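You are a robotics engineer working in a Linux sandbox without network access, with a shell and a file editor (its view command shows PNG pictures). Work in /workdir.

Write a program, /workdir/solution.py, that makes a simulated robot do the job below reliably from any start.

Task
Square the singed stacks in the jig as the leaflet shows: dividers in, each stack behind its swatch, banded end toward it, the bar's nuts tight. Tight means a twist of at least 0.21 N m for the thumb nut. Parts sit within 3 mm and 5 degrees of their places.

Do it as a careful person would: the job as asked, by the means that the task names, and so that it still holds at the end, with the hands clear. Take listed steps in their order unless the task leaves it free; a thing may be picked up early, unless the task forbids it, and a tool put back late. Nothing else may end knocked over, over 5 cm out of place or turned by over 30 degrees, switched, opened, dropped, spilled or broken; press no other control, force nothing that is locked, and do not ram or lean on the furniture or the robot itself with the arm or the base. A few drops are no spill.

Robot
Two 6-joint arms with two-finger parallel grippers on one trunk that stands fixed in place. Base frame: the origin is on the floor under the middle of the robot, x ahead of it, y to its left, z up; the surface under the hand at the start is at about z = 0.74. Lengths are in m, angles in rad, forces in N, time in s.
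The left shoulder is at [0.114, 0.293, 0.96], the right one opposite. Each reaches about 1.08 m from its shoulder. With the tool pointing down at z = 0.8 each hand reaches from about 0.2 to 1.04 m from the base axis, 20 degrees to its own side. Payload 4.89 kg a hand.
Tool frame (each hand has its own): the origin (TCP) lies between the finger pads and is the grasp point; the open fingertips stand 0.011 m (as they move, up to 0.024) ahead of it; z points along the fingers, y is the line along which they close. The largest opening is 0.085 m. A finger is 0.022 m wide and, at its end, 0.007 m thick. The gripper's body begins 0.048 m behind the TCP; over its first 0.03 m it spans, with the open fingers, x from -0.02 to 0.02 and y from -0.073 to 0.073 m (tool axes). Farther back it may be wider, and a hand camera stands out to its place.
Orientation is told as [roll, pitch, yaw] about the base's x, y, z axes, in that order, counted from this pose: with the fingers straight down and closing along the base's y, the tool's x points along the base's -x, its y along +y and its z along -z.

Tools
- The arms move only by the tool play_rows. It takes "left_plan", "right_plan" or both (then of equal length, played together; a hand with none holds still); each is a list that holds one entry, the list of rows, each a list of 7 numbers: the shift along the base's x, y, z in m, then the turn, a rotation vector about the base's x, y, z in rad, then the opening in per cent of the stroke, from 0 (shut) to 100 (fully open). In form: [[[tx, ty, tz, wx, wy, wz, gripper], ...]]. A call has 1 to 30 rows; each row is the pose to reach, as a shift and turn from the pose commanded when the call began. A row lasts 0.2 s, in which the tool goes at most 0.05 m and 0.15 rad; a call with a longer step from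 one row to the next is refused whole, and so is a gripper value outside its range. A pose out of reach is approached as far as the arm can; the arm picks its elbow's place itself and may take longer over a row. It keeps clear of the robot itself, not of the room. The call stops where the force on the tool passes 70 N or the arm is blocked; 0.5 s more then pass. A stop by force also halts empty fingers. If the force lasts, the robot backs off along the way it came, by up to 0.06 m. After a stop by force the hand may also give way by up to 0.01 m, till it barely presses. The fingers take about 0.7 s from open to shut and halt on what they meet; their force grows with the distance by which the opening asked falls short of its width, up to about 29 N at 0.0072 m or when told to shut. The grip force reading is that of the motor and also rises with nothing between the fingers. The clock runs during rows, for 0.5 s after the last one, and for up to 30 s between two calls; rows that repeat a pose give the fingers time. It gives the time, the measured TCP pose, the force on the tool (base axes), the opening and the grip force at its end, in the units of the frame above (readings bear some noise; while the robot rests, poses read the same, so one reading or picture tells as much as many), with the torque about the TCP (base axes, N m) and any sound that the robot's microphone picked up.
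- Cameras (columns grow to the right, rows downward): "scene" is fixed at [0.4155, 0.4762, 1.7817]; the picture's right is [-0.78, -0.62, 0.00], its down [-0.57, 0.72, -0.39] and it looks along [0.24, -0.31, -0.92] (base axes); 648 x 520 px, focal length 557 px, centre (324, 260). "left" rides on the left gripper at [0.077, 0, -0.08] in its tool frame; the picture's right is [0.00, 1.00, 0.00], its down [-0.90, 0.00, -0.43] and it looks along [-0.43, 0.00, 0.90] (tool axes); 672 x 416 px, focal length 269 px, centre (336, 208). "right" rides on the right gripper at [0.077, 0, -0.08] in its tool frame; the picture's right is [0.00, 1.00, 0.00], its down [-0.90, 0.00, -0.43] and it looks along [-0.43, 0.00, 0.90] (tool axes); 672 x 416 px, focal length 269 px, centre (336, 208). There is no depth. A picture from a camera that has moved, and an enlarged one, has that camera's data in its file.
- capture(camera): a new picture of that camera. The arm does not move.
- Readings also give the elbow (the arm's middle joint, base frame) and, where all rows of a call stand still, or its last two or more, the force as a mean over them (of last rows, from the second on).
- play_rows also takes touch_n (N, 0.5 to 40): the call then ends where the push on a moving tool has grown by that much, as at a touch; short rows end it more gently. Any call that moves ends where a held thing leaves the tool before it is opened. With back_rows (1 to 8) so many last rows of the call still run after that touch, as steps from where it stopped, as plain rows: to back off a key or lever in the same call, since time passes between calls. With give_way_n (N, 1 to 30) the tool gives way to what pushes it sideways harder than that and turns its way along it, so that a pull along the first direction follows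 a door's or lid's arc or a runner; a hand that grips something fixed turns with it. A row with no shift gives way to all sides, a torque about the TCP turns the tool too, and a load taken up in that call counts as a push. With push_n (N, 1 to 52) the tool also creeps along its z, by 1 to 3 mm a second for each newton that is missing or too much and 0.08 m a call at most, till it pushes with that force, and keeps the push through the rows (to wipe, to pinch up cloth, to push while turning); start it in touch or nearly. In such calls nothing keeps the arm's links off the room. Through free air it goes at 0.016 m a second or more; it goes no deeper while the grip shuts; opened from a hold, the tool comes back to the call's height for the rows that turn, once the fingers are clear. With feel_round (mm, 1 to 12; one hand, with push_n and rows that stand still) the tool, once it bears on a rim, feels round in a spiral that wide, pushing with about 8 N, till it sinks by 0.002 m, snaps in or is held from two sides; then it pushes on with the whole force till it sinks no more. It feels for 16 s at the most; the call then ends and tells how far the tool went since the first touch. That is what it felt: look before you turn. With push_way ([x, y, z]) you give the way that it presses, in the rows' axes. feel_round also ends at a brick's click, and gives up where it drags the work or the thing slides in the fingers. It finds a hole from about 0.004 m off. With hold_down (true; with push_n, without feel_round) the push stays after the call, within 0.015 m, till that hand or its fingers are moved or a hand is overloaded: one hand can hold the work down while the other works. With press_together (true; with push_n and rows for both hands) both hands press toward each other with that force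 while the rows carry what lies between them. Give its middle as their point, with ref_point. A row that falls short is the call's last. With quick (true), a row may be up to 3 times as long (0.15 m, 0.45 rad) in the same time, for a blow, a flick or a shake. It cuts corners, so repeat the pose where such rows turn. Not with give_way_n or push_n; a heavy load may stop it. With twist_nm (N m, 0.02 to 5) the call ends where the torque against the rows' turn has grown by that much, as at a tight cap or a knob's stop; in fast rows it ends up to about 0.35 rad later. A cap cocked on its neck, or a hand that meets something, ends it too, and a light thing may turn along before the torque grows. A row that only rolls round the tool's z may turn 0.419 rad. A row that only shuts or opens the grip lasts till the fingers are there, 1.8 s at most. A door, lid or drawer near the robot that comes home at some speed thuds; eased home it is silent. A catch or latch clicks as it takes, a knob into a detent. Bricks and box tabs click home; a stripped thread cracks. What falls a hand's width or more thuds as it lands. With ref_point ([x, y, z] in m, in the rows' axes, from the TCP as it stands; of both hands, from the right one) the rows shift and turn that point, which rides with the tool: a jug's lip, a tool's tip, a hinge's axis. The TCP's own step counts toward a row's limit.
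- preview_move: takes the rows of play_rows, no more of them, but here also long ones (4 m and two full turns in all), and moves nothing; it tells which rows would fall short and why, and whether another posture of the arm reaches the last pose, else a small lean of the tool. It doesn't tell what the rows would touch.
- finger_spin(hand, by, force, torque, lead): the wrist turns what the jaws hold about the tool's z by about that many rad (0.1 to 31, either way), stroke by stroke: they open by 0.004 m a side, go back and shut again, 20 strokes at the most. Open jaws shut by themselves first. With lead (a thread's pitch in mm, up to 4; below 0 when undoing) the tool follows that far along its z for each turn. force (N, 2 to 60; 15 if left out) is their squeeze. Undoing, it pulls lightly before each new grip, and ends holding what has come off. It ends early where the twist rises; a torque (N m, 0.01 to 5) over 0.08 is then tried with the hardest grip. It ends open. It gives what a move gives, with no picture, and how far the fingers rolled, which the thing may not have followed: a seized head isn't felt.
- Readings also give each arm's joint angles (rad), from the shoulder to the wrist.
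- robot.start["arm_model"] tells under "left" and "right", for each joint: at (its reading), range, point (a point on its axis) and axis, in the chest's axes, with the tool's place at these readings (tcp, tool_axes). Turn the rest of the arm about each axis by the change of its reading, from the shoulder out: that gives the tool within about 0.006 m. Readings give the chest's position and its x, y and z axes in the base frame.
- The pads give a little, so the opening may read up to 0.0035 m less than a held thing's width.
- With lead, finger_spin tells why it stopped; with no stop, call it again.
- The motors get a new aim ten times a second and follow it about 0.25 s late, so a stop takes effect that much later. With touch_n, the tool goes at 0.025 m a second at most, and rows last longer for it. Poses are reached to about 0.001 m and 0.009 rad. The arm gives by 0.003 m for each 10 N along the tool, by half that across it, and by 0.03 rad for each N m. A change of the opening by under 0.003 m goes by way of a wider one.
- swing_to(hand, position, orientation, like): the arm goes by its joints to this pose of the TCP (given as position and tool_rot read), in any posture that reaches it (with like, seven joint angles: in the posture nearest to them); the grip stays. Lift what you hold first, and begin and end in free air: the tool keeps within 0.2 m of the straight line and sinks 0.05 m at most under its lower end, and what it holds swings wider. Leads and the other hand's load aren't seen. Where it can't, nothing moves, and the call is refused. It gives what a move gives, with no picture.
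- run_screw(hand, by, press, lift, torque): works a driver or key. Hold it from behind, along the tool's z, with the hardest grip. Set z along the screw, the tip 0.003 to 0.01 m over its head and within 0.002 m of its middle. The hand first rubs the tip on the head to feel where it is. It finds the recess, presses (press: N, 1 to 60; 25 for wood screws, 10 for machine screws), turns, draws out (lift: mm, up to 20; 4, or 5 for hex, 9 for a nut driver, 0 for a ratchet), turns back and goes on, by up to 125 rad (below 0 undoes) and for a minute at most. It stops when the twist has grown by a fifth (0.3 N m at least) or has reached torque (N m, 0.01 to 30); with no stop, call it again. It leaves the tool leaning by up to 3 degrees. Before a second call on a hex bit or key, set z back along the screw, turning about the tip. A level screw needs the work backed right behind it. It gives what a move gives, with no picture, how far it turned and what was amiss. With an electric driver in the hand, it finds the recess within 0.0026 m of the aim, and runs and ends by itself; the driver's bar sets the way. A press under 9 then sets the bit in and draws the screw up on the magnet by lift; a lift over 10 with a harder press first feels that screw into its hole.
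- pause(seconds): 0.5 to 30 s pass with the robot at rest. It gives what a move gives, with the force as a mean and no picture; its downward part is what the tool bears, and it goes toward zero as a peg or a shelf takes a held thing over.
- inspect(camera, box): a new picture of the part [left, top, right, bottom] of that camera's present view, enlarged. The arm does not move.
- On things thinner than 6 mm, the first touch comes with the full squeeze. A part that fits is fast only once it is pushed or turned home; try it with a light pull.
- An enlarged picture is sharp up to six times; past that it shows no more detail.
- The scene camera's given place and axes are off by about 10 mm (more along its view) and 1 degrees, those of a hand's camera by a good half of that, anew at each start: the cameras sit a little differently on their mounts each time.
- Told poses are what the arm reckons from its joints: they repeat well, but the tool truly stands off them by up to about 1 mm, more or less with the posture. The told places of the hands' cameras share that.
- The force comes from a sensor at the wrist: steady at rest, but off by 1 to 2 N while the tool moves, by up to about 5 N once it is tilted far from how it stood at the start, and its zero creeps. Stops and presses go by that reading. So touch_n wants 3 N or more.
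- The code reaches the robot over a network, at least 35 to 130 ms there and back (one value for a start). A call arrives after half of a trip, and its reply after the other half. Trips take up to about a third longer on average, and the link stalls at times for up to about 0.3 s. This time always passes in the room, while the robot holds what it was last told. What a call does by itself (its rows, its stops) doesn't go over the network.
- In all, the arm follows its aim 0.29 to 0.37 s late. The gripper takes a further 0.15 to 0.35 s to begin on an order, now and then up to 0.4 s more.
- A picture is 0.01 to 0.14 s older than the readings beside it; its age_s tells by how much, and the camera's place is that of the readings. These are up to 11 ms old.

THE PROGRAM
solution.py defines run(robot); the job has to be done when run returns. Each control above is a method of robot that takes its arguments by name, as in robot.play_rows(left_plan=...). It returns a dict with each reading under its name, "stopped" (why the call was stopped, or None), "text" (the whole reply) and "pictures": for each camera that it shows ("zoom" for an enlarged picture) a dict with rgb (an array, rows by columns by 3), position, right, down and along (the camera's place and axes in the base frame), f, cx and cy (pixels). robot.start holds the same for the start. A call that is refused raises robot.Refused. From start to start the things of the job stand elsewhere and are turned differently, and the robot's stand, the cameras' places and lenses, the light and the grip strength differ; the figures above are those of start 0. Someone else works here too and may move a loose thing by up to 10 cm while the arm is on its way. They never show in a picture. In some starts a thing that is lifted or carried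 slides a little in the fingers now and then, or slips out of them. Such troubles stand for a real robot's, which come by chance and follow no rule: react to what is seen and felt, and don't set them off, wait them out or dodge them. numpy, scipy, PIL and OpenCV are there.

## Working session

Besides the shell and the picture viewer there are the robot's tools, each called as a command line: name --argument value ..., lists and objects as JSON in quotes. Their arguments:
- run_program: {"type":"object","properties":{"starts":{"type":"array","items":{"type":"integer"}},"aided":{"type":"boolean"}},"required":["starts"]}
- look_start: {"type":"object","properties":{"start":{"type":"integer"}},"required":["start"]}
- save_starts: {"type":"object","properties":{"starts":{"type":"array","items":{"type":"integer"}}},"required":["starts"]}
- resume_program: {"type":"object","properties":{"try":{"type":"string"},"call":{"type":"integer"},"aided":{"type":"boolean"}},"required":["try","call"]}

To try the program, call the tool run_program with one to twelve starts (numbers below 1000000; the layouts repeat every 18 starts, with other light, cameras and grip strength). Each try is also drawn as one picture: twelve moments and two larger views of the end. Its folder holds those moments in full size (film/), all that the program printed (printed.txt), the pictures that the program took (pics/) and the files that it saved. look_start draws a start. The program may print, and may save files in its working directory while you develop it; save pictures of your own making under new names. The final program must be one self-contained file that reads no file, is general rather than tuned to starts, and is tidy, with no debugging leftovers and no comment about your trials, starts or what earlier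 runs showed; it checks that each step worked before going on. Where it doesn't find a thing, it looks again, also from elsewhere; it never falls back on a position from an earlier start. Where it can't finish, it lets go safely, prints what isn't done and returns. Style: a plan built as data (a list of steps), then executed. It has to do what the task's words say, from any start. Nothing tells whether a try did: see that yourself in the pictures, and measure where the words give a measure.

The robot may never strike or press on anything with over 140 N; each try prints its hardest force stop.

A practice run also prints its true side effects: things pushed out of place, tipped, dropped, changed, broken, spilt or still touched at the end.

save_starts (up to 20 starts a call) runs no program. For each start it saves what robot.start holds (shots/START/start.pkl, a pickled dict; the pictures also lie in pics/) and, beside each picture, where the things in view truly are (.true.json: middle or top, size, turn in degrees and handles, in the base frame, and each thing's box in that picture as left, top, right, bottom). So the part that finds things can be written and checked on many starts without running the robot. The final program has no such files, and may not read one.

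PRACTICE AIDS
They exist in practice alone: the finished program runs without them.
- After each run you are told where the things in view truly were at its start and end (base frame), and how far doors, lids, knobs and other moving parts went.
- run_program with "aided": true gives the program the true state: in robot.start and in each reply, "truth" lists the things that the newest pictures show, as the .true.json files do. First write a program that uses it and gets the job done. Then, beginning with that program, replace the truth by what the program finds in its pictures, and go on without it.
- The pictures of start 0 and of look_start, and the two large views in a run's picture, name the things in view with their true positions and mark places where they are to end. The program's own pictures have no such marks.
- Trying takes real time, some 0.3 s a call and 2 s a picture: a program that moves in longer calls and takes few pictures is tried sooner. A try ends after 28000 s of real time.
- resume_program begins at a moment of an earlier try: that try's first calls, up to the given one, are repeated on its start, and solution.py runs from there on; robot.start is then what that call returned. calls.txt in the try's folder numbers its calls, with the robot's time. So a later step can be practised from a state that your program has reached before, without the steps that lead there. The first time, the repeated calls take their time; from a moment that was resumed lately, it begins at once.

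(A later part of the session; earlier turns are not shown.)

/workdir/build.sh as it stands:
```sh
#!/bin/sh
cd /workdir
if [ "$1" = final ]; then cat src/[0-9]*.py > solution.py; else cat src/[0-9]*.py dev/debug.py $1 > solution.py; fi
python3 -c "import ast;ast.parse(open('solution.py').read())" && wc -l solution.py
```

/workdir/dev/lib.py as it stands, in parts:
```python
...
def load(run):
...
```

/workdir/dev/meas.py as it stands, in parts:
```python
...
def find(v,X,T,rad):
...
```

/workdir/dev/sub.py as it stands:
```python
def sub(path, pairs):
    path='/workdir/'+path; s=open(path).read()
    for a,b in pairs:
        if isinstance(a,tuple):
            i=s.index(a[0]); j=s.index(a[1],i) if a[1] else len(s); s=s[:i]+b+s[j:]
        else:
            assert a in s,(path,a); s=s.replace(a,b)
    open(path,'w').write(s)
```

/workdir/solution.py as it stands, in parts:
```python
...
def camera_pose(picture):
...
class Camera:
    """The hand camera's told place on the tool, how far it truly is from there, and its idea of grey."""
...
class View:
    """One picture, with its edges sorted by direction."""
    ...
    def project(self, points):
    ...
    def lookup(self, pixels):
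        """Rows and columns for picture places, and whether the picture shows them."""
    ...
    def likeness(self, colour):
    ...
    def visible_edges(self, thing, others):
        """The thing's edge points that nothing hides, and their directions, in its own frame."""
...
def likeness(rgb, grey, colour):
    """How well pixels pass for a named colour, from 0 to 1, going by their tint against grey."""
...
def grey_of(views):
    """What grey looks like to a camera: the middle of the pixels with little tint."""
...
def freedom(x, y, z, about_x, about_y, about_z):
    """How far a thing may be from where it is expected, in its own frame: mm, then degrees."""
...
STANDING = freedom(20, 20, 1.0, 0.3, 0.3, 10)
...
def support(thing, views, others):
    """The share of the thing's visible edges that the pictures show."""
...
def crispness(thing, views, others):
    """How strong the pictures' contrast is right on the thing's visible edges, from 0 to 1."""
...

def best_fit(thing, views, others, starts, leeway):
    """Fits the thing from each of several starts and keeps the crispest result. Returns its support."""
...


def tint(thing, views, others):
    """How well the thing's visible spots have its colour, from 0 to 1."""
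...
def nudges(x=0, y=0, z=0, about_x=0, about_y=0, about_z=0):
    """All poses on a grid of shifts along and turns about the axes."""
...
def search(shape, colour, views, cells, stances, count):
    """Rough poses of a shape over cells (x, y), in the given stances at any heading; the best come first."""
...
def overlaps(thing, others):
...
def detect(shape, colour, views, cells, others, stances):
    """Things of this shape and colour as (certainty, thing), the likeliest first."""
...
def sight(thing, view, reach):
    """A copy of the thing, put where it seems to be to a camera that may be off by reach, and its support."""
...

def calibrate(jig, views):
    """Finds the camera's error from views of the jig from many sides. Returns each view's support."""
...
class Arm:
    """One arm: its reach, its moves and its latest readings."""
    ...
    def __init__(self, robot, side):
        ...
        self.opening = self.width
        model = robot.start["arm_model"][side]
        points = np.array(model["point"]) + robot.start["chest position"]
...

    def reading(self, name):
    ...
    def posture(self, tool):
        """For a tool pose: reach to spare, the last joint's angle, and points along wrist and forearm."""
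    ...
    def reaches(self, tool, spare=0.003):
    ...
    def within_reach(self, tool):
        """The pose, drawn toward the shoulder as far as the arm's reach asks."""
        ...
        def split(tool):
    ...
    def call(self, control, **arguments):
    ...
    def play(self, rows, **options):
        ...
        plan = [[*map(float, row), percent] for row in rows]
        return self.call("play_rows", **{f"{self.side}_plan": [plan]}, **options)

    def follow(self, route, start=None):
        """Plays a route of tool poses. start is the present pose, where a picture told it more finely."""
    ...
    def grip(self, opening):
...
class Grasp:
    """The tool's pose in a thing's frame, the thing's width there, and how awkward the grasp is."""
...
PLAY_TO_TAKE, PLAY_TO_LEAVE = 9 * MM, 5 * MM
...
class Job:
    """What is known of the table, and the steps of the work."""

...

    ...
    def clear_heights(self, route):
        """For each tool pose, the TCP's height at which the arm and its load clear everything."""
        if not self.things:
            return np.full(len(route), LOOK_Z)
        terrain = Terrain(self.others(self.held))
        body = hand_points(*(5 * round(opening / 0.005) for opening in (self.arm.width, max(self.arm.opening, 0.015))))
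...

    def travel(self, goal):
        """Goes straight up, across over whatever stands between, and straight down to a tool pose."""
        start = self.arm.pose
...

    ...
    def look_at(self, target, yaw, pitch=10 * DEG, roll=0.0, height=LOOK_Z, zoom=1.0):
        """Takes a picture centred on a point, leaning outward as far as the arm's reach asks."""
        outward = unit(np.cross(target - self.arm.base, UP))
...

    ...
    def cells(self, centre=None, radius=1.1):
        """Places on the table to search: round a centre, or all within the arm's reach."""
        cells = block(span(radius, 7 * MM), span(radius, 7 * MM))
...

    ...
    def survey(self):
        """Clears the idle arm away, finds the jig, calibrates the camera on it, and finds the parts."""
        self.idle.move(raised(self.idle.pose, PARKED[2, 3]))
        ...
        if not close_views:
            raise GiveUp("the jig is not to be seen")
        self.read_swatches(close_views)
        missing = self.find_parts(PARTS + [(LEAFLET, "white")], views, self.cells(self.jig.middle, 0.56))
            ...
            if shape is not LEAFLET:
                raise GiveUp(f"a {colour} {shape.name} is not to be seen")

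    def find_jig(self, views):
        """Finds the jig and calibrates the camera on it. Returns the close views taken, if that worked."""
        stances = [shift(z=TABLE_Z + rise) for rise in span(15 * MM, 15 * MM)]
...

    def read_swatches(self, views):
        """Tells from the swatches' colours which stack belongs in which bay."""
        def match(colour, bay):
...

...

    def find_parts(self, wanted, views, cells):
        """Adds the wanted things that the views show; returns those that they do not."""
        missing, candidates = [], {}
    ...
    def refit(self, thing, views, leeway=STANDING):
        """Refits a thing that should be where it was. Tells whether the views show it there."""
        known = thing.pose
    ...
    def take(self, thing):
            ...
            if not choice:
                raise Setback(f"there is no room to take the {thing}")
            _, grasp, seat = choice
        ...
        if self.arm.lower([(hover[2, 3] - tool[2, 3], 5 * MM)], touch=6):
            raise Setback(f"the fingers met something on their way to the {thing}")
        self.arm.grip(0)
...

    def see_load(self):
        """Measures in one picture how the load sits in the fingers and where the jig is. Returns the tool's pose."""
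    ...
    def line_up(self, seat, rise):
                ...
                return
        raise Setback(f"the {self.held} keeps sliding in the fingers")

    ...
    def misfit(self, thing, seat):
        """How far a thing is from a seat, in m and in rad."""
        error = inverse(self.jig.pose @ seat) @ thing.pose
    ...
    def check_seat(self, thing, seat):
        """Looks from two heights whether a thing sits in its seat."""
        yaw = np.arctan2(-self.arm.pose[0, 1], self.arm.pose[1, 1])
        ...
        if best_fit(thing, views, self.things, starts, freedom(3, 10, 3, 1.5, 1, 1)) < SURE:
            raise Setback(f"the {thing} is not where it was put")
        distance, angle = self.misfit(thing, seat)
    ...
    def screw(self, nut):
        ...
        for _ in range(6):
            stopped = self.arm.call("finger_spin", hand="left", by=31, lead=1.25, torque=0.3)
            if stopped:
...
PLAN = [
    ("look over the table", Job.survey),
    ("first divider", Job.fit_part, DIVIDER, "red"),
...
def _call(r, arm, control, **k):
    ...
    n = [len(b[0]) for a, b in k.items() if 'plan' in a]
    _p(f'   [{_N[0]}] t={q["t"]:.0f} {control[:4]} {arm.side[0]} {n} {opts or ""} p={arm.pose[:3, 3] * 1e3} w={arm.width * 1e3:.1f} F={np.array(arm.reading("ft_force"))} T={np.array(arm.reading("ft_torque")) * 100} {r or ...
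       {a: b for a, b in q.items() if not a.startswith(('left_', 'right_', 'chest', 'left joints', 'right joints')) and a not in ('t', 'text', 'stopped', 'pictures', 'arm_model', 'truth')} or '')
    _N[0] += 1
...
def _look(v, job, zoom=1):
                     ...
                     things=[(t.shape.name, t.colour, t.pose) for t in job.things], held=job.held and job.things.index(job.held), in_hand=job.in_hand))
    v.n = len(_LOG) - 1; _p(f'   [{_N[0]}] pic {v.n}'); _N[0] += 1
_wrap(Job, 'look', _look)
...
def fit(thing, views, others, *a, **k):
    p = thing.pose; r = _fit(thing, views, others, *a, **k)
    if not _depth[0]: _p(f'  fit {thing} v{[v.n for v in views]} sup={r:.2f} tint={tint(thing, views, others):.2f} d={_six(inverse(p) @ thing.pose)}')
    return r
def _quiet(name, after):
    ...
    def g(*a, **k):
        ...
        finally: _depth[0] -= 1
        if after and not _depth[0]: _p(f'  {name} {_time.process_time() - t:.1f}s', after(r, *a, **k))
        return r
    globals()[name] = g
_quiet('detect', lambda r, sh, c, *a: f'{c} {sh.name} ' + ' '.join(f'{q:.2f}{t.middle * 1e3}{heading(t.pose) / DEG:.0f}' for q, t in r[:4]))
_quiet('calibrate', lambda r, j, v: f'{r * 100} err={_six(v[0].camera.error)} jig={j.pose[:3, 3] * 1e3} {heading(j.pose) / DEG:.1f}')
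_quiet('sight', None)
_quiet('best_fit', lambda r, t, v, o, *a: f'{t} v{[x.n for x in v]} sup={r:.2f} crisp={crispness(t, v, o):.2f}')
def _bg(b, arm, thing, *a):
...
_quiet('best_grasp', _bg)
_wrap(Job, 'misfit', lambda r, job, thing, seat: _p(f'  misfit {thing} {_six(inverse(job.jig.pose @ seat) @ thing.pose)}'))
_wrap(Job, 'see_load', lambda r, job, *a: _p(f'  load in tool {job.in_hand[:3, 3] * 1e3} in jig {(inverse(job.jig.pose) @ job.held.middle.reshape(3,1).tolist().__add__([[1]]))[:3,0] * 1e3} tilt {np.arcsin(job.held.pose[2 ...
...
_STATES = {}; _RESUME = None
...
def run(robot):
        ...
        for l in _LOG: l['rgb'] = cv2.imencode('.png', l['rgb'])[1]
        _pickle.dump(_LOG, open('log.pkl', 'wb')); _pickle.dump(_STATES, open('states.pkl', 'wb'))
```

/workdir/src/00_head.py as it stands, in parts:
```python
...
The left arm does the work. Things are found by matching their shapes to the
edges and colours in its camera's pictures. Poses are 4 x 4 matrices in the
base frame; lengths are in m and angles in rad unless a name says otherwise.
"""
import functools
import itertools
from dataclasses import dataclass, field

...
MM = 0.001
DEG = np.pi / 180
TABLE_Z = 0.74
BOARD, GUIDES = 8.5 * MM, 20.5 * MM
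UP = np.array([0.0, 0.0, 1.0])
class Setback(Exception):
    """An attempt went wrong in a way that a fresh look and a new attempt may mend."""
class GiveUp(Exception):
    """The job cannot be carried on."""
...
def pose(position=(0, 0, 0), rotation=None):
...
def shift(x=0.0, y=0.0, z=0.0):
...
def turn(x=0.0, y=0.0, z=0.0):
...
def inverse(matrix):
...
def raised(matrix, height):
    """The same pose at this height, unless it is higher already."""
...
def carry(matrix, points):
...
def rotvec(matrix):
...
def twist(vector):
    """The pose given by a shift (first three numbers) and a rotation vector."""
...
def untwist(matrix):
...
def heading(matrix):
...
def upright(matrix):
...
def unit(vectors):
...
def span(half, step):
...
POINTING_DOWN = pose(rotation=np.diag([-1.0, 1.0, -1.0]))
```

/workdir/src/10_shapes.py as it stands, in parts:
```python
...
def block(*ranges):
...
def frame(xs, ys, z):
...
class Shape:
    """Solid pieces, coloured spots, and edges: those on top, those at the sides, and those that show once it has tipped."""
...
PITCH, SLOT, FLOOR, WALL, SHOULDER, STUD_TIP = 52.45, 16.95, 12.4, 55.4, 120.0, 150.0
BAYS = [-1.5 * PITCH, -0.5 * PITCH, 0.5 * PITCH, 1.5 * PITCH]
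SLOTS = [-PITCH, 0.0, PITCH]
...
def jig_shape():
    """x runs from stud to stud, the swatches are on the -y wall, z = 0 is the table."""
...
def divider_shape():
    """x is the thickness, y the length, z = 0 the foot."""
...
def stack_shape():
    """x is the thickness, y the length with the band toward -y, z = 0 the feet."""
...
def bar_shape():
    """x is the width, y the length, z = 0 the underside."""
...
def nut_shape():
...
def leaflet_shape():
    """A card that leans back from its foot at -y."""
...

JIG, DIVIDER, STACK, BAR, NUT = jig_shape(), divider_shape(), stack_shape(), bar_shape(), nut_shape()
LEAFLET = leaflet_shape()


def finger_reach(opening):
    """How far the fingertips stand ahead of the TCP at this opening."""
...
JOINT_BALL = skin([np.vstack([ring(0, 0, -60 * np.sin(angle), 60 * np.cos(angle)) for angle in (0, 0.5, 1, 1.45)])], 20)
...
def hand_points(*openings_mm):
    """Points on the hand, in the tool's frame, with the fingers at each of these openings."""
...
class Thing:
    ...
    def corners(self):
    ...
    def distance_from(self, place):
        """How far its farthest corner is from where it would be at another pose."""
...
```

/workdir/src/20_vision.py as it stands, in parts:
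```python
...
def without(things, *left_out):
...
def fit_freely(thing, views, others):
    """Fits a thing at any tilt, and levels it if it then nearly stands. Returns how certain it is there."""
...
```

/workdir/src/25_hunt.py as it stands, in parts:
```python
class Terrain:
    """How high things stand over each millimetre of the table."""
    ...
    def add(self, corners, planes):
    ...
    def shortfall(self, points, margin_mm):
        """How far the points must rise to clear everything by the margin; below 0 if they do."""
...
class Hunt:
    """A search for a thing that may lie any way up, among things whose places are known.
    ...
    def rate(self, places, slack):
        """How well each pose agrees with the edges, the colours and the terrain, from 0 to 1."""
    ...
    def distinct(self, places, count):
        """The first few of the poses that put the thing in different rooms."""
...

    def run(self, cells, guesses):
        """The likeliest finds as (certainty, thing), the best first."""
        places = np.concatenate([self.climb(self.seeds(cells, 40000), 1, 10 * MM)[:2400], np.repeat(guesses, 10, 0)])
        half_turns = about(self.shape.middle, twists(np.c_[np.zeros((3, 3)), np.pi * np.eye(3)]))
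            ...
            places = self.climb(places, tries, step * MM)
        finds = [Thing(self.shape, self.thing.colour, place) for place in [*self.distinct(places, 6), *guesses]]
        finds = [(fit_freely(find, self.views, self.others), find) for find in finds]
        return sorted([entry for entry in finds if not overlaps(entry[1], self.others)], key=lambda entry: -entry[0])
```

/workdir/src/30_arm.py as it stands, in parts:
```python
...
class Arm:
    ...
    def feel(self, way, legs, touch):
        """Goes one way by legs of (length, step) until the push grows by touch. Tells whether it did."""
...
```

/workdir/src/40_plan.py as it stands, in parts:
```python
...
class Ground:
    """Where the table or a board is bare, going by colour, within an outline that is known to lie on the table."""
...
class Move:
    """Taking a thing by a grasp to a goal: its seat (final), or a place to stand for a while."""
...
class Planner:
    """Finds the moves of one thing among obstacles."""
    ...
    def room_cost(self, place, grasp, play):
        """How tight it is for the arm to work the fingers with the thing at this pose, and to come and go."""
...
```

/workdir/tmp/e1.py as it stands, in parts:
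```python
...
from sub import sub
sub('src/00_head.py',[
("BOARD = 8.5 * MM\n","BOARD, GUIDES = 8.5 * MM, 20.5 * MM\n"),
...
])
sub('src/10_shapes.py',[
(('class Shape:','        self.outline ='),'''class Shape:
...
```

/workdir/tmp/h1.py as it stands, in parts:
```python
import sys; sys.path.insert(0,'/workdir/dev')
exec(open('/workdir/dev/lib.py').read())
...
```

```bash
cd /workdir && cat > src/50_job.py <<'E'
# --------------------------------------------------------------------- job

PARTS = [(DIVIDER, "red")] * 3 + [(STACK, colour) for colour in ("blue", "brown", "black", "grey")] \
    + [(NUT, "brass")] * 2 + [(BAR, "steel")]
SURE = 0.56
LOOK_Z = 1.06
PARKED = shift(0.34, -0.38, 1.15) @ POINTING_DOWN
# Distance and bearing (degrees) from the shoulder.
LOOKOUTS = [(0.52, -5), (0.76, 5), (0.74, -22), (0.58, -52), (0.55, -32)]
MORE_LOOKOUTS = [(0.66, -58), (0.4, -40), (0.66, -38), (0.79, -8), (0.65, 22)]
# Yaw, pitch and roll in degrees.
SIDES = [(-135, 10, 0), (-80, -20, 0), (-45, 25, 0), (0, 0, 22), (45, -15, 0), (120, 15, 0)]
# How far over its seat a thing meets the first thing that guides it in.
MOUTHS = {DIVIDER: (WALL - FLOOR) * MM, STACK: DIVIDER.high[2], BAR: (STUD_TIP - SHOULDER) * MM,
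          NUT: (STUD_TIP - SHOULDER) * MM - BAR.high[2]}
THREAD_PITCH_MM, TIGHT_NM = 1.25, 0.3


class Job:
    """What is known of the table, and the steps of the work."""

    def __init__(self, robot):
        self.robot = robot
        self.arm, self.idle = Arm(robot, "left"), Arm(robot, "right")
        self.camera = Camera(inverse(self.arm.pose) @ camera_pose(robot.start["pictures"]["left"]))
        self.mounts, self.first_pictures = [], {}
        self.things, self.snags, self.bays = [], [], {}
        self.jig = self.outline = self.ground = None
        self.move = self.held = self.in_hand = self.origin = None

    @property
    def table(self):
        return self.jig.pose[2, 3]

    @property
    def parts(self):
        return [thing for thing in self.things if thing.shape in MOUTHS]

    # ---- moving and looking

    def clear_heights(self, route):
        """For each tool pose, the TCP's height at which the arm and its load clear everything.

        A load is carried low. The empty hand keeps above any standing part, wherever that may be.
        """
        if not self.things:
            return np.full(len(route), LOOK_Z)
        terrain = Terrain(without(self.things, self.held), self.table + (GUIDES if self.held else BOARD + STACK.high[2]))
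        body = hand_points(*(5 * round(opening / 0.005) for opening in (self.arm.width, max(self.arm.opening, 0.015))))
        if self.held:
            body = np.vstack([body, carry(self.in_hand, self.held.shape.skin)])
        joints = [(self.arm.posture(tool)[2][:, None] + JOINT_BALL).reshape(-1, 3) for tool in route]
        return np.array([tool[2, 3] + terrain.shortfall(np.vstack([carry(tool, body), balls]), 14)
                         for tool, balls in zip(route, joints)])

    def travel(self, goal):
        """Goes straight up, across over whatever stands between, and straight down to a tool pose."""
        start, pace = self.arm.pose, 2 if self.held else 4
        route = [start] + self.arm.route(start, goal, 0.21)
        heights = np.maximum(maximum_filter1d(self.clear_heights(route), 9), [tool[2, 3] for tool in route])
        heights = np.minimum(np.maximum.accumulate(heights), np.maximum.accumulate(heights[::-1])[::-1])
        steps = np.arange(len(route))
        heights = (heights - 6 * MM * np.abs(steps[:, None] - steps)).max(1)
        across = [self.arm.within_reach(raised(route[step], heights[step])) for step in [*steps[:-1:pace], -1]]
        self.arm.follow(self.arm.route(start, across[0], pace / 4) + across + self.arm.route(across[-1], goal, pace / 4))

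    def look(self, zoom=1.0):
        if zoom == 1:
            picture = self.robot.capture(camera="left")["pictures"]["left"]
        else:
            centre = np.array([self.robot.start["pictures"]["left"][name] for name in ("cx", "cy")])
            box = np.r_[centre - centre / zoom, centre + centre / zoom].round().astype(int).tolist()
            picture = self.robot.inspect(camera="left", box=box)["pictures"]["zoom"]
        return View(picture, self.camera, self.arm.width)

    def look_at(self, target, yaw, pitch=10 * DEG, roll=0.0, height=LOOK_Z, zoom=1.0):
        """Takes a picture centred on a point, leaning outward as far as the arm's reach asks."""
        outward = unit(np.cross(target - self.arm.base, UP))
        for lean in np.arange(0, 60, 5) * DEG:
            tool = turn(*(outward * lean)) @ turn(z=yaw) @ turn(x=roll) @ turn(y=pitch) @ POINTING_DOWN
            _, _, sightline, eye = (tool @ self.camera.mount)[:3].T
            tool[:3, 3] = target - eye + sightline * (height + eye[2] - target[2]) / min(sightline[2], -0.3)
            if self.arm.reaches(tool, 0.02):
                self.travel(tool)
                break
        return self.look(zoom)

    def look_closely(self, thing):
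        """Views of a thing from three sides."""
        bearing = np.arctan2(*(thing.middle - self.arm.base)[1::-1])
        return [self.look_at(thing.middle, bearing + side, pitch, zoom=1.5) for side, pitch in ((-1.6, 0), (0, 0.2), (1.6, 0))]

    def look_round(self, lookouts):
        views = []
        for distance, bearing in lookouts:
            self.travel(shift(*self.arm.base[:2], 1.15) @ turn(z=bearing * DEG) @ shift(x=distance) @ POINTING_DOWN)
            view = self.look()
            view.earlier = self.first_pictures.get((distance, bearing))
            self.first_pictures.setdefault((distance, bearing), view.rgb)
            self.mounts.append(untwist(inverse(self.camera.mount) @ inverse(self.arm.pose) @ view.told))
            views.append(view)
        return views

    def cells(self, centre=None, radius=1.1):
        """Places on the table to search: round a centre, or all within the arm's reach."""
        cells = block(span(radius, 7 * MM), span(radius, 7 * MM))
        cells = cells[np.linalg.norm(cells, axis=1) < radius] + (self.arm.base if centre is None else centre)[:2]
        return cells[cells[:, 0] > 0.2]

    # ---- finding things at the start

    def survey(self):
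        """Clears the idle arm away, finds the jig, calibrates the camera on it, and finds the parts."""
        if self.outline:
            return
        self.things, self.mounts, self.camera.error = [], [], pose()
        self.idle.move(raised(self.idle.pose, PARKED[2, 3]))
        self.idle.move(PARKED)
        views = self.look_round(LOOKOUTS)
        self.camera.mount = self.camera.mount @ twist(np.mean(self.mounts, 0))
        self.camera.grey = grey_of(views)
        close_views = self.find_jig(views) or self.find_jig(self.look_round(MORE_LOOKOUTS))
        if not close_views:
            raise Setback("the jig is not to be seen")
        self.read_swatches(close_views)
        missing = self.find_parts(PARTS + [(LEAFLET, "white")], views, self.cells(self.jig.middle, 0.56))
        if missing:
            missing = self.find_parts(missing, views + self.look_round(MORE_LOOKOUTS), self.cells())
        for shape, colour in missing:
            if shape is not LEAFLET:
                raise Setback(f"a {colour} {shape.name} is not to be seen")
        self.outline = ConvexHull(np.vstack([thing.corners for thing in self.things])[:, :2])

    def find_jig(self, views):
        """Finds the jig and calibrates the camera on it. Returns the close views taken, if that worked."""
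        stances = [shift(z=TABLE_Z + rise) for rise in span(15 * MM, 15 * MM)]
        guesses = [(sight(Thing(JIG, "wooden", place @ turn(z=angle)), view, 15 * MM), view) for view in views
                   for place in search(JIG, "wooden", [view], self.cells(), stances, 1) for angle in (0, np.pi)]
        if not guesses:
            return None
        (jig, _), _ = max(guesses, key=lambda guess: guess[0][1] * len(guess[1].visible_edges(guess[0][0], [])[0]))
        target = np.r_[jig.pose[:2, 3], TABLE_Z + 0.04]
        close_views = [self.look_at(target, *np.multiply(side, DEG), zoom=1.5) for side in SIDES]
        results = []
        for angle in (0, np.pi):
            self.camera.error = pose()
            guess = Thing(JIG, "wooden", shift(*target[:2], TABLE_Z) @ turn(z=heading(jig.pose) + angle))
            results.append((np.median(calibrate(guess, close_views + views)), guess, self.camera.error))
        share, self.jig, self.camera.error = max(results, key=lambda result: result[0])
        if share < 0.6:
            self.camera.error = pose()
            return None
        self.things.append(self.jig)
        return close_views

    def read_swatches(self, views):
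        """Tells from the swatches' colours which stack belongs in which bay."""
        def match(colour, bay):
            spots = carry(self.jig.pose, block(bay + span(9, 3), [-97], [WALL + 0.2]) * MM)
            marks = [view.likeness(colour)[rows[shown], columns[shown]] for view in views
                     for rows, columns, shown in [view.lookup(view.project(spots))]]
            return np.concatenate(marks).mean()

        colours = [colour for shape, colour in PARTS if shape is STACK]
        matches = {(colour, bay): match(colour, bay) for colour in colours for bay in BAYS}
        order = max(itertools.permutations(colours), key=lambda order: sum(matches[pair] for pair in zip(order, BAYS)))
        self.bays = dict(zip(order, BAYS))

    def find_parts(self, wanted, views, cells):
        """Adds the wanted things that the views show; returns those that they do not."""
        missing, candidates = [], {}
        for shape, colour in wanted:
            if (shape, colour) not in candidates:
                stances = [shift(z=self.table + rise) for rise in (0, BOARD)[:1 + (shape is not LEAFLET)]]
                candidates[shape, colour] = detect(shape, colour, views, cells, self.things, stances)
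            found = [thing for sureness, thing in candidates[shape, colour] if sureness > (0.3 if shape is LEAFLET else SURE)
                     and thing not in self.things and not overlaps(thing, self.things)]
            self.things += found[:1]
            missing += [] if found else [(shape, colour)]
        return missing

    # ---- finding things again after a setback

    def take_stock(self):
        """Looks over the whole table and finds whatever is not where it was."""
        views = self.look_round(LOOKOUTS)
        views += self.follow_jig(views)
        last = [self.move.thing] if self.move else []
        lost = last + [thing for thing in without(self.parts, *last) if certainty(thing, views, self.things) < SURE]
        for lookouts, radius in (([], 0.3), (MORE_LOOKOUTS, 0.7)):
            views += self.look_round(lookouts if lost else [])
            for thing in list(lost):
                if self.find_again(thing, views, without(self.things, *lost), radius):
                    lost.remove(thing)
        for thing in lost:
            if thing.seat is None:
                raise GiveUp(f"the {thing} is not to be found on the table")
        self.ground = Ground(views, self.things, self.outline, self.table)

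    def follow_jig(self, views):
        """Finds where the jig and all that is seated in it are now. Returns the close views taken."""
        jig, before = self.jig, self.jig.pose
        finds = [(certainty(jig, views, self.things), jig)]
        if finds[0][0] < SURE:
            finds += [find for find in detect(JIG, jig.colour, views, self.cells(jig.middle, 0.16), [], [shift(z=self.table)])
                      if abs(heading(inverse(before) @ find[1].pose)) < 1]
        copy = Thing(JIG, jig.colour, max(finds, key=lambda find: find[0])[1].pose)
        close_views = self.look_closely(copy)
        for _ in range(2):
            for thing in [jig] + [part for part in self.parts if part.seat is not None]:
                thing.pose = copy.pose @ inverse(before) @ thing.pose
            before = copy.pose
            fit(copy, close_views, without(self.things, jig))
        return close_views

    def find_again(self, thing, views, known, radius):
        """Hunts for a thing, and notes whether it is in a seat. Tells whether it was found."""
        finds = Hunt(thing, views, known, self.table).run(self.cells(thing.middle, radius), thing.pose)
        if not finds:
            return False
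        guess, close_views = finds[0][1], self.look_closely(finds[0][1])
        finds = Hunt(guess, close_views, known, self.table).run(self.cells(guess.middle, 0.12), guess.pose)
        if not finds or finds[0][0] < SURE:
            return False
        thing.pose, was_seated, thing.seat = finds[0][1].pose, thing.seat is not None, None
        for seat in self.seats(thing):
            distance, angle = self.misfit(thing, seat)
            if distance < 4.5 * MM and angle < 4 * DEG and (was_seated or thing.shape is not NUT and self.sits(thing, seat, close_views)):
                thing.seat = seat
        return True

    # ---- seats

    def seats(self, thing):
        """The free poses, in the jig's frame, in which a thing may end."""
        if thing.shape is STACK:
            return [shift(self.bays[thing.colour] * MM, 0, FLOOR * MM)]
        if thing.shape is BAR:
            return [shift(0, STUDS[0][1] * MM, SHOULDER * MM) @ turn(z=side * np.pi / 2) for side in (-1, 1)]
        if thing.shape is DIVIDER:
            seats = [shift(x * MM, 0, FLOOR * MM) @ turn(z=angle) for x in SLOTS for angle in (0, np.pi)]
        else:
            seats = [shift(x * MM, y * MM, SHOULDER * MM + BAR.high[2]) @ turn(z=angle * DEG)
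                     for x, y in STUDS for angle in range(0, 360, 30)]
        taken = [other.seat[:3, 3] for other in self.parts if other.shape is thing.shape and other.seat is not None]
        return [seat for seat in seats if not any(np.allclose(seat[:3, 3], place) for place in taken)]

    def misfit(self, thing, seat):
        """How far a thing is from a seat, in m and in rad."""
        error = inverse(self.jig.pose @ seat) @ thing.pose
        angle = np.arccos(min(error[2, 2], 1)) if thing.shape is NUT else np.linalg.norm(rotvec(error))
        return np.linalg.norm(carry(error, thing.shape.middle) - thing.shape.middle), angle

    def sits(self, thing, seat, views):
        """Measures whether a thing sits in a seat."""
        thing.pose = self.jig.pose @ seat
        starts = thing.pose @ nudges(y=span(5 * MM, 5 * MM), z=[0, 5 * MM])
        share = best_fit(thing, views, self.things, starts, freedom(3, 10, 3, 1.5, 1, 1))
        distance, angle = self.misfit(thing, seat)
        return share > SURE and distance < 2.8 * MM and angle < 3 * DEG

    def check_seat(self, thing, seat):
        """Looks from two heights whether a thing sits in its seat."""
        yaw = np.arctan2(-self.arm.pose[0, 1], self.arm.pose[1, 1])
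        views = [self.look(), self.look_at(thing.middle, yaw, height=1.02)]
        self.refit(self.jig, views, STANDING)
        if not self.sits(thing, seat, views):
            raise Setback(f"the {thing} does not sit as it should")
        thing.seat = seat

    # ---- planning

    def planner(self, thing, *left_out):
        return Planner(self.arm, thing, without(self.things, thing, *left_out) + self.snags, self.table, self.ground)

    def plan(self, thing, seats):
        """The next move toward seating a thing: its own, or that of a loose thing that is in its way."""
        seats, core = self.jig.pose @ np.array(seats), carry(thing.pose, thing.shape.core)
        loose = [other for other in without(self.parts, thing) if other.seat is None]
        loose.sort(key=lambda other: other.shape.solids.distance(carry(inverse(other.pose), core)).min())
        for other in loose:
            if Terrain([other]).shortfall(core, 0) > 0 and (move := self.planner(other).move_aside()):
                return move
        if move := self.planner(thing).first_move(thing.pose, seats):
            return move
        if self.snags:
            self.snags = []
            return self.plan(thing, inverse(self.jig.pose) @ seats)
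        for other in loose[:2]:
            if self.planner(thing, other).first_move(thing.pose, seats) and (move := self.planner(other).move_aside()):
                return move
        raise Setback(f"there is no room to take the {thing}")

    # ---- taking and setting down

    def refit(self, thing, views, leeway):
        """Refits a thing that should be where it was. Tells whether the views show it there."""
        known = thing.pose
        if fit(thing, views, self.things, leeway) * tint(thing, views, self.things) > SURE:
            return True
        thing.pose = known
        return False

    def grasp(self, move):
        """Looks at a thing from close by and shuts the fingers on it. Returns False if the look calls for a new plan."""
        self.move, thing, believed = move, move.thing, move.thing.pose
        tool, opening = believed @ move.grasp.hold, move.grasp.width + PLAY_TO_TAKE
        if upright(believed):
            self.arm.opening = self.arm.STROKE
            hover = raised(tool, max(*self.clear_heights([tool]), thing.corners[:, 2].max() + 0.06))
        else:
            self.arm.opening = opening
            hover = tool @ shift(z=-STAND_OFF)
        self.travel(hover)
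        view, way = self.look(), tool[:3, 3] - hover[:3, 3]
        if not self.refit(thing, [view], STANDING if upright(believed) else freedom(2, 2, 2, 1, 1, 1)):
            raise Setback(f"the {thing} is not where it was")
        if thing.distance_from(believed) > 4 * MM:
            return False
        hover, self.arm.opening = shift(*-way) @ thing.pose @ move.grasp.hold, opening
        self.arm.move(hover, start=view.tool)
        self.arm.grip(opening)
        if self.arm.feel(unit(way), [(np.linalg.norm(way), 5 * MM)], touch=6):
            tips = [shift(0, side * (opening / 2 + 4 * MM), finger_reach(opening)) for side in (-1, 1)]
            self.snags += [Thing(SNAG, "", self.arm.pose @ tip) for tip in tips]
            self.arm.move(hover, stride=0.5)
            raise Setback(f"the fingers met something on their way to the {thing}")
        self.arm.grip(0)
        self.held, self.in_hand, self.origin, self.snags = thing, inverse(move.grasp.hold), thing.pose, []
        if not self.holds():
            self.let_go()
            raise Setback(f"the fingers did not close on the {thing} as they should")
        return True

    def holds(self):
        return self.held is not None and -5 * MM < self.arm.width - self.move.grasp.width < 3 * MM

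    def check_grip(self):
        if not self.holds():
            raise Setback(f"the {self.held} has slipped from the fingers")

    def lift(self):
        low = self.arm.pose
        if self.arm.feel(UP, [(35 * MM, 5 * MM)], touch=12) and self.holds():
            self.arm.move(low, stride=0.1)
            self.let_go()
            raise Setback(f"the {self.move.thing} is caught on something")
        self.check_grip()

    def see_load(self):
        """Measures in one picture how the load sits in the fingers. Returns that view."""
        self.check_grip()
        view, thing, axes = self.look(), self.held, inverse(self.in_hand)
        thing.pose = expected = view.tool @ self.in_hand
        skew = 0.3 if abs(axes[0, 1]) > 0.9 or thing.shape is NUT else 2
        leeway = freedom(5, 1, 5, skew, 0.3 if thing.shape is NUT else 3, skew)
        share = fit(thing, [view], [], leeway, radii=(1.6, 0.9, 0.6), axes=axes)
        for least, step, count in ((0.8, 6, 1), (0.6, 4, 8)):
            if share < least:
                steps = span(count * step, step)
                starts = view.tool @ nudges(x=steps * MM, z=steps * MM, about_y=steps * 0.85 * DEG) @ self.in_hand
                if count > 1:
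                    starts = starts[np.argsort(-rate(thing, starts, view, view.visible_edges(thing, []), 4 * MM))[:12]]
                thing.pose = expected
                share = best_fit(thing, [view], [], starts, freedom(15, 1, 15, skew, 10, skew), axes)
        if share < 0.45:
            raise Setback(f"the {thing} is not seen in the fingers")
        self.in_hand = inverse(view.tool) @ thing.pose
        return view

    def line_up(self, goal, rise):
        """Brings the load to rest straight over a goal. Returns the last view of it."""
        over = shift(z=rise) @ goal
        self.travel(over @ inverse(self.in_hand))
        for _ in range(4):
            view = self.see_load()
            miss, tool = self.held.distance_from(over), over @ inverse(self.in_hand)
            grasp = replace(self.move.grasp, hold=inverse(self.in_hand))
            if miss > 10 * MM and self.planner(self.held).room_cost(goal, grasp, 0) == np.inf:
                raise Setback(f"the {self.held} has slid too far in the fingers")
            self.arm.move(tool, start=view.tool, stride=0.3)
            if miss < 2 * MM:
                return view
        raise Setback(f"the {self.held} keeps sliding in the fingers")

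    def height_over(self, goal):
        return (self.arm.pose @ self.in_hand)[2, 3] - goal[2, 3]

    def let_go(self):
        """Opens the fingers a little, draws them clear and opens them fully."""
        thing, had = self.held, self.holds()
        self.arm.grip(max(self.arm.width, self.move.grasp.width if had else 0) + PLAY_TO_LEAVE)
        if thing:
            thing.pose, self.held = self.arm.pose @ self.in_hand, None
        if had and not upright(thing.pose):
            self.arm.move(self.arm.within_reach(self.arm.pose @ shift(z=-STAND_OFF)), stride=0.15)
        here = self.arm.pose
        self.arm.move(self.arm.within_reach(raised(here, max(*self.clear_heights([here]), here[2, 3] + 0.03))), stride=0.4)
        self.arm.grip(self.arm.STROKE)

    def set_down(self, goal):
        """Stands the load on whatever is to bear it at the goal, and lets go."""
        self.line_up(goal, 25 * MM)
        landed = self.arm.feel(-UP, [(20 * MM, 4 * MM), (10 * MM, 0.7 * MM)], touch=4)
        self.check_grip()
        if not landed or self.height_over(goal) > 5 * MM:
            raise Setback(f"the {self.held} finds no footing")
        self.let_go()

    def insert(self, goal):
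        """Lowers the load into its seat, or a nut onto the start of its thread."""
        shape, mouth = self.held.shape, MOUTHS[self.held.shape]
        for offset in (0, 0, 2.5, -2.5, 5, -5) if shape is BAR else (0, 0, 0):
            view = self.line_up(goal @ shift(y=offset * MM), mouth + (5 if shape is NUT else 8) * MM)
            if support(self.jig, [view], self.things) < 0.4:
                raise Setback("the jig is not where it was")
            if shape is NUT:
                self.arm.feel(-UP, [(mouth + 2 * MM, 0.7 * MM)], touch=4)
            else:
                self.arm.feel(-UP, [(16 * MM, 2 * MM), (mouth - 11 * MM, 5 * MM), (6 * MM, 1 * MM)], touch=7)
            self.check_grip()
            if self.height_over(goal) < (mouth - 3 * MM if shape is NUT else 2.5 * MM):
                return
        raise Setback(f"the {self.held} does not go into its place")

    def tighten(self):
        """Runs the held nut down its stud until the twist has risen to the torque asked for."""
        nut, self.held = self.held, None
        for _ in range(6):
            stopped = self.arm.call("finger_spin", hand="left", by=31, lead=THREAD_PITCH_MM, torque=TIGHT_NM)
            nut.pose = self.arm.pose @ self.in_hand
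            if stopped and "torque" in stopped:
                return
        raise Setback(f"the {nut} does not come tight")

    # ---- the steps of the plan

    def carry_out(self, move, on_stud):
        thing, seat = move.thing, inverse(self.jig.pose) @ move.goal
        if not self.grasp(move):
            return
        if not on_stud:
            self.lift()
            (self.insert if move.final else self.set_down)(move.goal)
        if move.final:
            if thing.shape is NUT:
                self.tighten()
            self.let_go()
            self.check_seat(thing, seat)
        elif fit_freely(thing, self.look_closely(thing), self.things) < SURE:
            raise Setback(f"the {thing} did not stay where it was put")

    def fit_parts(self, shape, colour):
        """Seats every part of a kind: first one that has been handled already, else the farthest."""
        for _ in range(20):
            waiting = [thing for thing in self.parts if (thing.shape, thing.colour) == (shape, colour) and thing.seat is None]
            if not waiting:
                return
            thing = max(waiting, key=lambda thing: np.linalg.norm(thing.middle - self.arm.base) + (self.move is not None and thing is self.move.thing))
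            studs = [seat for seat in self.seats(thing) for offset in [(inverse(self.jig.pose @ seat) @ thing.pose)[:3, 3]]
                     if shape is NUT and np.hypot(*offset[:2]) < 4 * MM and -4 * MM < offset[2] < MOUTHS[NUT] - 3 * MM]
            move = self.plan(thing, studs or self.seats(thing))
            self.carry_out(move, bool(studs) and move.final)
        raise GiveUp(f"the {colour} {shape.name} does not get to its place")

    def stand_clear(self):
        """Sets any load down, where it was taken or else where it is, and lifts the open hand away."""
        if self.holds():
            with contextlib.suppress(Setback, self.robot.Refused):
                self.set_down(self.origin)
        if self.held and self.arm.width > 5 * MM:
            self.arm.feel(-UP, [(max(self.height_over(shift(z=self.table)), 0) + 0.05, 5 * MM)], touch=4)
        self.let_go()
        self.arm.move(self.arm.within_reach(raised(self.arm.pose, LOOK_Z)))

    def recover(self):
        self.stand_clear()
        if self.outline:
            self.take_stock()


PLAN = [
    ("look over the table", Job.survey),
    ("dividers into their slots", Job.fit_parts, DIVIDER, "red"),
    ("blue stack behind its swatch", Job.fit_parts, STACK, "blue"),
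    ("black stack behind its swatch", Job.fit_parts, STACK, "black"),
    ("brown stack behind its swatch", Job.fit_parts, STACK, "brown"),
    ("grey stack behind its swatch", Job.fit_parts, STACK, "grey"),
    ("clamp bar onto the studs", Job.fit_parts, BAR, "steel"),
    ("thumb nuts tight", Job.fit_parts, NUT, "brass"),
    ("hands clear", Job.stand_clear),
]
ATTEMPTS = 16


def run(robot):
    """Works through the plan. After a setback it takes stock and starts over; steps that still hold pass at once."""
    job, left = Job(robot), PLAN
    for attempt in range(ATTEMPTS):
        try:
            if attempt:
                job.recover()
            left = PLAN
            while left:
                _, step, *arguments = left[0]
                step(job, *arguments)
                left = left[1:]
            print("All steps are done.")
            return
        except (Setback, GiveUp, robot.Refused) as trouble:
            print(f"{left[0][0]}: {trouble}")
            if isinstance(trouble, GiveUp):
                break
    with contextlib.suppress(Setback, robot.Refused):
        job.stand_clear()
    print("Not done: " + "; ".join(name for name, *_ in left[:-1]))
E
python3 - <<'E'
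import sys; sys.path.insert(0,'/workdir/dev')
from sub import sub
sub('src/00_head.py',[('import functools','import contextlib\nimport functools'),('import dataclass, field','import dataclass, field, replace')])
sub('src/10_shapes.py',[('''JIG, DIVIDER, STACK, BAR, NUT = jig_shape(), divider_shape(), stack_shape(), bar_shape(), nut_shape()
LEAFLET = leaflet_shape()
''','''def snag_shape():
    """Whatever a fingertip has met: a block just ahead of it."""
    xs, ys = (-11, 11), (-4, 4)
    return Shape("snag", [block(xs, ys, (0, 5))], [(0, 0, 0)], frame(xs, ys, 0), [])


JIG, DIVIDER, STACK, BAR, NUT = jig_shape(), divider_shape(), stack_shape(), bar_shape(), nut_shape()
LEAFLET, SNAG = leaflet_shape(), snag_shape()
''')])
sub('src/25_hunt.py',[('def run(self, cells, guesses):','def run(self, cells, guess):'),('np.repeat(guesses, 10, 0)','np.tile(guess, (10, 1, 1))'),('[*self.distinct(places, 6), *guesses]','[*self.distinct(places, 6), guess]')])
E
cat > dev/debug.py <<'E'


# ---- debug hooks
import time as _time, pickle as _pickle, traceback as _tb, resource as _res
np.set_printoptions(precision=1, suppress=True, linewidth=200)
_LOG = []; _J = [None]; _N = [0]; _OUT = []; _STATES = {}; _RESUME = None; CHAOS = None
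_print = print
def print(*a):
    s = ' '.join(map(str, a)); _print(s[:130]); _OUT.append('** ' + s)
def _p(*a): _OUT.append(' '.join(map(str, a)))
def _six(m): return untwist(m) / freedom(1, 1, 1, 1, 1, 1)
def _wrap(owner, name, after):
    f = getattr(owner, name)
    def g(*a, **k):
        r = f(*a, **k); after(r, *a, **k); return r
    setattr(owner, name, g)
def _call(r, arm, control, **k):
    q = arm.reply; opts = {a: b for a, b in k.items() if 'plan' not in a}
    n = [len(b[0]) for a, b in k.items() if 'plan' in a]
    _p(f'   [{_N[0]}] t={q["t"]:.0f} {control[:4]} {arm.side[0]} {n} {opts or ""} p={arm.pose[:3, 3] * 1e3} w={arm.width * 1e3:.1f} F={np.array(arm.reading("ft_force"))} T={np.array(arm.reading("ft_torque")) * 100} {r or ""}',
       {a: b for a, b in q.items() if not a.startswith(('left_', 'right_', 'chest', 'left joints', 'right joints')) and a not in ('t', 'text', 'stopped', 'pictures', 'arm_model', 'truth')} or '')
    _N[0] += 1
_wrap(Arm, 'call', _call)
def _look(v, job, zoom=1):
    _LOG.append(dict(rgb=cv2.imencode('.png', v.rgb)[1], told=v.told, f=v.focal, c=v.centre, width=job.arm.width, mount=job.camera.mount, error=job.camera.error, grey=job.camera.grey,
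                     things=[(t.shape.name, t.colour, t.pose) for t in job.things], held=job.held and job.things.index(job.held), in_hand=job.in_hand))
    v.n = len(_LOG) - 1; _p(f'   [{_N[0]}] pic {v.n}'); _N[0] += 1
_wrap(Job, 'look', _look)
_depth = [0]
_fit = fit
def fit(thing, views, others, *a, **k):
    p = thing.pose; r = _fit(thing, views, others, *a, **k)
    if not _depth[0]: _p(f'  fit {thing} v{[v.n for v in views]} sup={r:.2f} tint={tint(thing, views, others):.2f} d={_six(inverse(p) @ thing.pose)}')
    return r
def _quiet(name, after, owner=None):
    f = getattr(owner, name) if owner else globals()[name]
    def g(*a, **k):
        _depth[0] += 1; t = _time.process_time()
        try: r = f(*a, **k)
        finally: _depth[0] -= 1
        if after and not _depth[0]: _p(f'  {name} {_time.process_time() - t:.1f}s', after(r, *a, **k))
        return r
    if owner: setattr(owner, name, g)
    else: globals()[name] = g
def _where(t, p=None):
    p = t.pose if p is None else p
    return f'{carry(p, t.shape.middle) * 1e3}up{(p[2, :3] * 100).round()}'.replace('.', ' ', 0)
_quiet('detect', lambda r, sh, c, *a: f'{c} {sh.name} ' + ' '.join(f'{q:.2f}{t.middle * 1e3}{heading(t.pose) / DEG:.0f}' for q, t in r[:4]))
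_quiet('calibrate', lambda r, j, v: f'{r * 100} err={_six(v[0].camera.error)} jig={j.pose[:3, 3] * 1e3} {heading(j.pose) / DEG:.1f}')
_quiet('sight', None)
_quiet('best_fit', lambda r, t, v, o, *a: f'{t} v{[x.n for x in v]} sup={r:.2f} crisp={crispness(t, v, o):.2f}')
_quiet('run', lambda r, h, *a: f'HUNT {h.thing} v{[x.n for x in h.views]} ' + ' '.join(f'{q:.2f}{_where(t)}' for q, t in r[:3]), Hunt)
_quiet('fit_freely', lambda r, t, v, o: f'{t} {r:.2f} {_where(t)}')
def _mv(m, job, *a):
    g = m.grasp; tip = carry(g.hold, [0, 0, finger_reach(g.width)])
    lean = [np.arccos(-(p @ g.hold)[2, 2]) / DEG for p in (m.thing.pose, m.goal)]
    return f'MOVE {m.thing} c={m.cost:.1f} w={g.width * 1e3:.0f} tip={(tip * 1e3).round()} lean={lean[0]:.0f}>{lean[1]:.0f} ' + ('seat' if m.final else 'park' + _where(m.thing, m.goal))
_quiet('plan', _mv, Job)
_wrap(Job, 'sits', lambda r, job, thing, seat, v: _p(f'  misfit {thing} {_six(inverse(job.jig.pose @ seat) @ thing.pose)}'))
_wrap(Job, 'see_load', lambda r, job, *a: _p(f'  load slid {_six(job.in_hand @ job.move.grasp.hold)} jigsup={support(job.jig, [r], job.things):.2f}'))
_wrap(Job, 'read_swatches', lambda r, job, v: _p(job.bays))
_wrap(Job, 'take_stock', lambda r, job: _p('  stock', ' '.join(f'{t.colour[:3]}{"*" if t.seat is not None else ""}' for t in job.parts)))
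_cert = certainty
def certainty(t, v, o):
    r = _cert(t, v, o)
    if not _depth[0] and r < 0.66: _p(f'  doubt {t} {r:.2f}')
    return r
_init = Job.__init__
def _i(self, robot):
    _J[0] = self; _init(self, robot)
    if _RESUME: _restore(self, _pickle.loads(_RESUME))
Job.__init__ = _i
_SH = {s.name: s for s in (JIG, DIVIDER, STACK, BAR, NUT, LEAFLET, SNAG)}
def _save(job, kind):
    m = job.move
    _STATES[_N[0]] = dict(kind=kind, calls=_N[0], cam=(job.camera.mount, job.camera.error, job.camera.grey), bays=job.bays, opening=job.arm.opening,
        things=[(t.shape.name, t.colour, t.pose, t.seat) for t in job.things], snags=[t.pose for t in job.snags], outline=job.outline.points,
        ground=job.ground and vars(job.ground), move=m and (job.things.index(m.thing), vars(m.grasp), m.goal, m.cost, m.final), held=job.held is not None,
        in_hand=job.in_hand, origin=job.origin, pics=len(_LOG), arm=job.arm.pose)
    _STATES['first'] = {k: cv2.imencode('.jpg', v, [1, 80])[1] for k, v in job.first_pictures.items()} if len(job.first_pictures) != len(_STATES.get('first', ())) else _STATES['first']
    _p(f'== {kind} at call {_N[0]}')
def _restore(job, S):
    job.camera.mount, job.camera.error, job.camera.grey = S['cam']; job.bays = S['bays']; job.arm.opening = S['opening']
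    job.things = [Thing(_SH[n], c, p, s) for n, c, p, s in S['things']]; job.jig = job.things[0]; _N[0] = S['calls']
    job.snags = [Thing(SNAG, '', p) for p in S['snags']]; job.outline = ConvexHull(S['outline'])
    job.first_pictures = {k: cv2.imdecode(v, 1) for k, v in S['first'].items()}
    if S['ground']: job.ground = Ground.__new__(Ground); vars(job.ground).update(S['ground'])
    if S['move']: i, g, *rest = S['move']; job.move = Move(job.things[i], Grasp(**g), *rest)
    job.held = job.move.thing if S['held'] else None; job.in_hand = S['in_hand']; job.origin = S['origin']; _KIND[0] = S['kind']
_KIND = [None]
def _before(name, kind):
    f = getattr(Job, name)
    def g(job, *a):
        if job.outline and not _depth[0]: _save(job, kind)
        return f(job, *a)
    setattr(Job, name, g)
_before('plan', 'plan'); _before('recover', 'recover')
def _first(job):
    if _KIND[0] == 'recover': _KIND[0] = None; raise Setback('resumed')
    Job.survey(job)
PLAN[0] = (PLAN[0][0], _first)
_follow = Arm.follow
_RNG = [None]; _DROPPED = set()
def _chaos_follow(arm, route, start=None):
    job = _J[0]
    if CHAOS and job.held and job.move.final and len(route) > 14 and job.held not in _DROPPED and job.held.shape.name in CHAOS[0]:
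        if _RNG[0] is None: _RNG[0] = np.random.default_rng(int(abs(job.jig.pose[0, 3]) * 1e7) + CHAOS[2])
        _DROPPED.add(job.held)
        if _RNG[0].random() < CHAOS[1]:
            k = int(_RNG[0].integers(2, len(route) - 1)); _p(f'** CHAOS {job.held} row {k}/{len(route)}')
            if k > 24: _follow(arm, route[:k - 20], start); route = route[k - 20:]; k = 20; start = None
            here = arm.pose; pc = min(100, (arm.width + 0.008) / arm.STROKE * 100)
            rows = [[*map(float, t[:3, 3] - here[:3, 3]), *map(float, rotvec(t @ inverse(here))), 0.0 if i < k - 2 else pc] for i, t in enumerate(route[:k + 4])]
            arm.call('play_rows', left_plan=[rows]); arm.grip(0)
            raise Setback('chaos drop')
    _follow(arm, route, start)
Arm.follow = _chaos_follow
_run = run
def run(robot):
    try: _run(robot)
    except Exception: _p('** ' + _tb.format_exc()[-900:]); _print(_tb.format_exc()[-500:])
    finally:
        _p('rss', _res.getrusage(0).ru_maxrss // 1024, 'cpu', int(_time.process_time()))
        open('log.txt', 'w').write('\n'.join(_OUT) + '\n')
        _pickle.dump(_LOG, open('log.pkl', 'wb')); _pickle.dump(_STATES, open('states.pkl', 'wb'))
E
cat > dev/resume.py <<'E'
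import sys,pickle,glob,os,base64
run,k=sys.argv[1],int(sys.argv[2])
A=pickle.load(open(glob.glob(f'/workdir/runs/{run}*/states.pkl')[0],'rb')); S=dict(A[k],first=A['first'])
open('/workdir/dev/x.py','w').write(f"import base64\n_RESUME=base64.b64decode({base64.b64encode(pickle.dumps(S))!r})\n"+'\n'.join(sys.argv[3:])+'\n')
os.system('/workdir/build.sh dev/x.py'); print('call',S['calls'],S['kind'])
E
cat > dev/brief.py <<'E'
import sys,re,glob
full='-a' in sys.argv
for d in [a for a in sys.argv[1:] if a[0]!='-']:
  for f in sorted(glob.glob(f'/workdir/runs/{d}*/log.txt')):
    print('#####',f.split('/')[-2]); L=open(f).read().split('\n'); rows=[]; out=''
    sq=lambda s:re.sub(r'\s+',' ',s).replace('[ ','[').replace(' ]',']').replace('. ',' ').replace('.]',']').strip()
    for i,l in enumerate(L):
        if l.startswith('== '): rows.append(out); out=l.split()[1][0]+l.split()[-1]+' '
        elif 'MOVE' in l: out+=sq(l[l.index('MOVE')+5:])+' '
        elif 'HUNT' in l: out+='\n    H '+sq(re.sub(r'v\[(\d+).*?(\d+)\]',r'v\1-\2',l[l.index('HUNT')+5:]))[:125]
        elif 'doubt' in l or 'fit_freely' in l: out+=' ?'+sq(l)[5:]
        elif 'load slid' in l: out+='|'+re.sub(r'.*sup=(\S+) .*',r'\1',L[i-1])+('B' if 'best_fit' in L[i-1] else '')+(sq(l[l.index('['):l.index(']')+1]) if max(abs(float(x)) for x in l[l.index('[')+1:l.index(']')].split())>2.5 else '')+' '
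        elif 'misfit' in l: out+='=> '+sq(l[l.index('['):])+' '
        elif l.startswith('**') or l.startswith('rss'): out+=' '+l[:110]
    rows.append(out)
    print('\n'.join(r for r in rows if r and (full or '**' in r or r[0]=='r' or 'park' in r)))
E
echo "CHAOS=(('divider','stack','bar','nut'),0.5,0)" > dev/c.py; ./build.sh dev/c.py; python3 -c "exec(open('solution.py').read())"
```

```text
1962 solution.py
```

```bash
cd /workdir && python3 - <<'E'
import sys; sys.path.insert(0,'/workdir/dev')
from sub import sub
sub('src/50_job.py',[('''lifts the open hand away."""
        if self.holds():''','''lifts the open hand away."""
        self.arm.grip(self.arm.opening)
        if self.holds():''')])
E
./build.sh dev/c.py
```

```text
1963 solution.py
```

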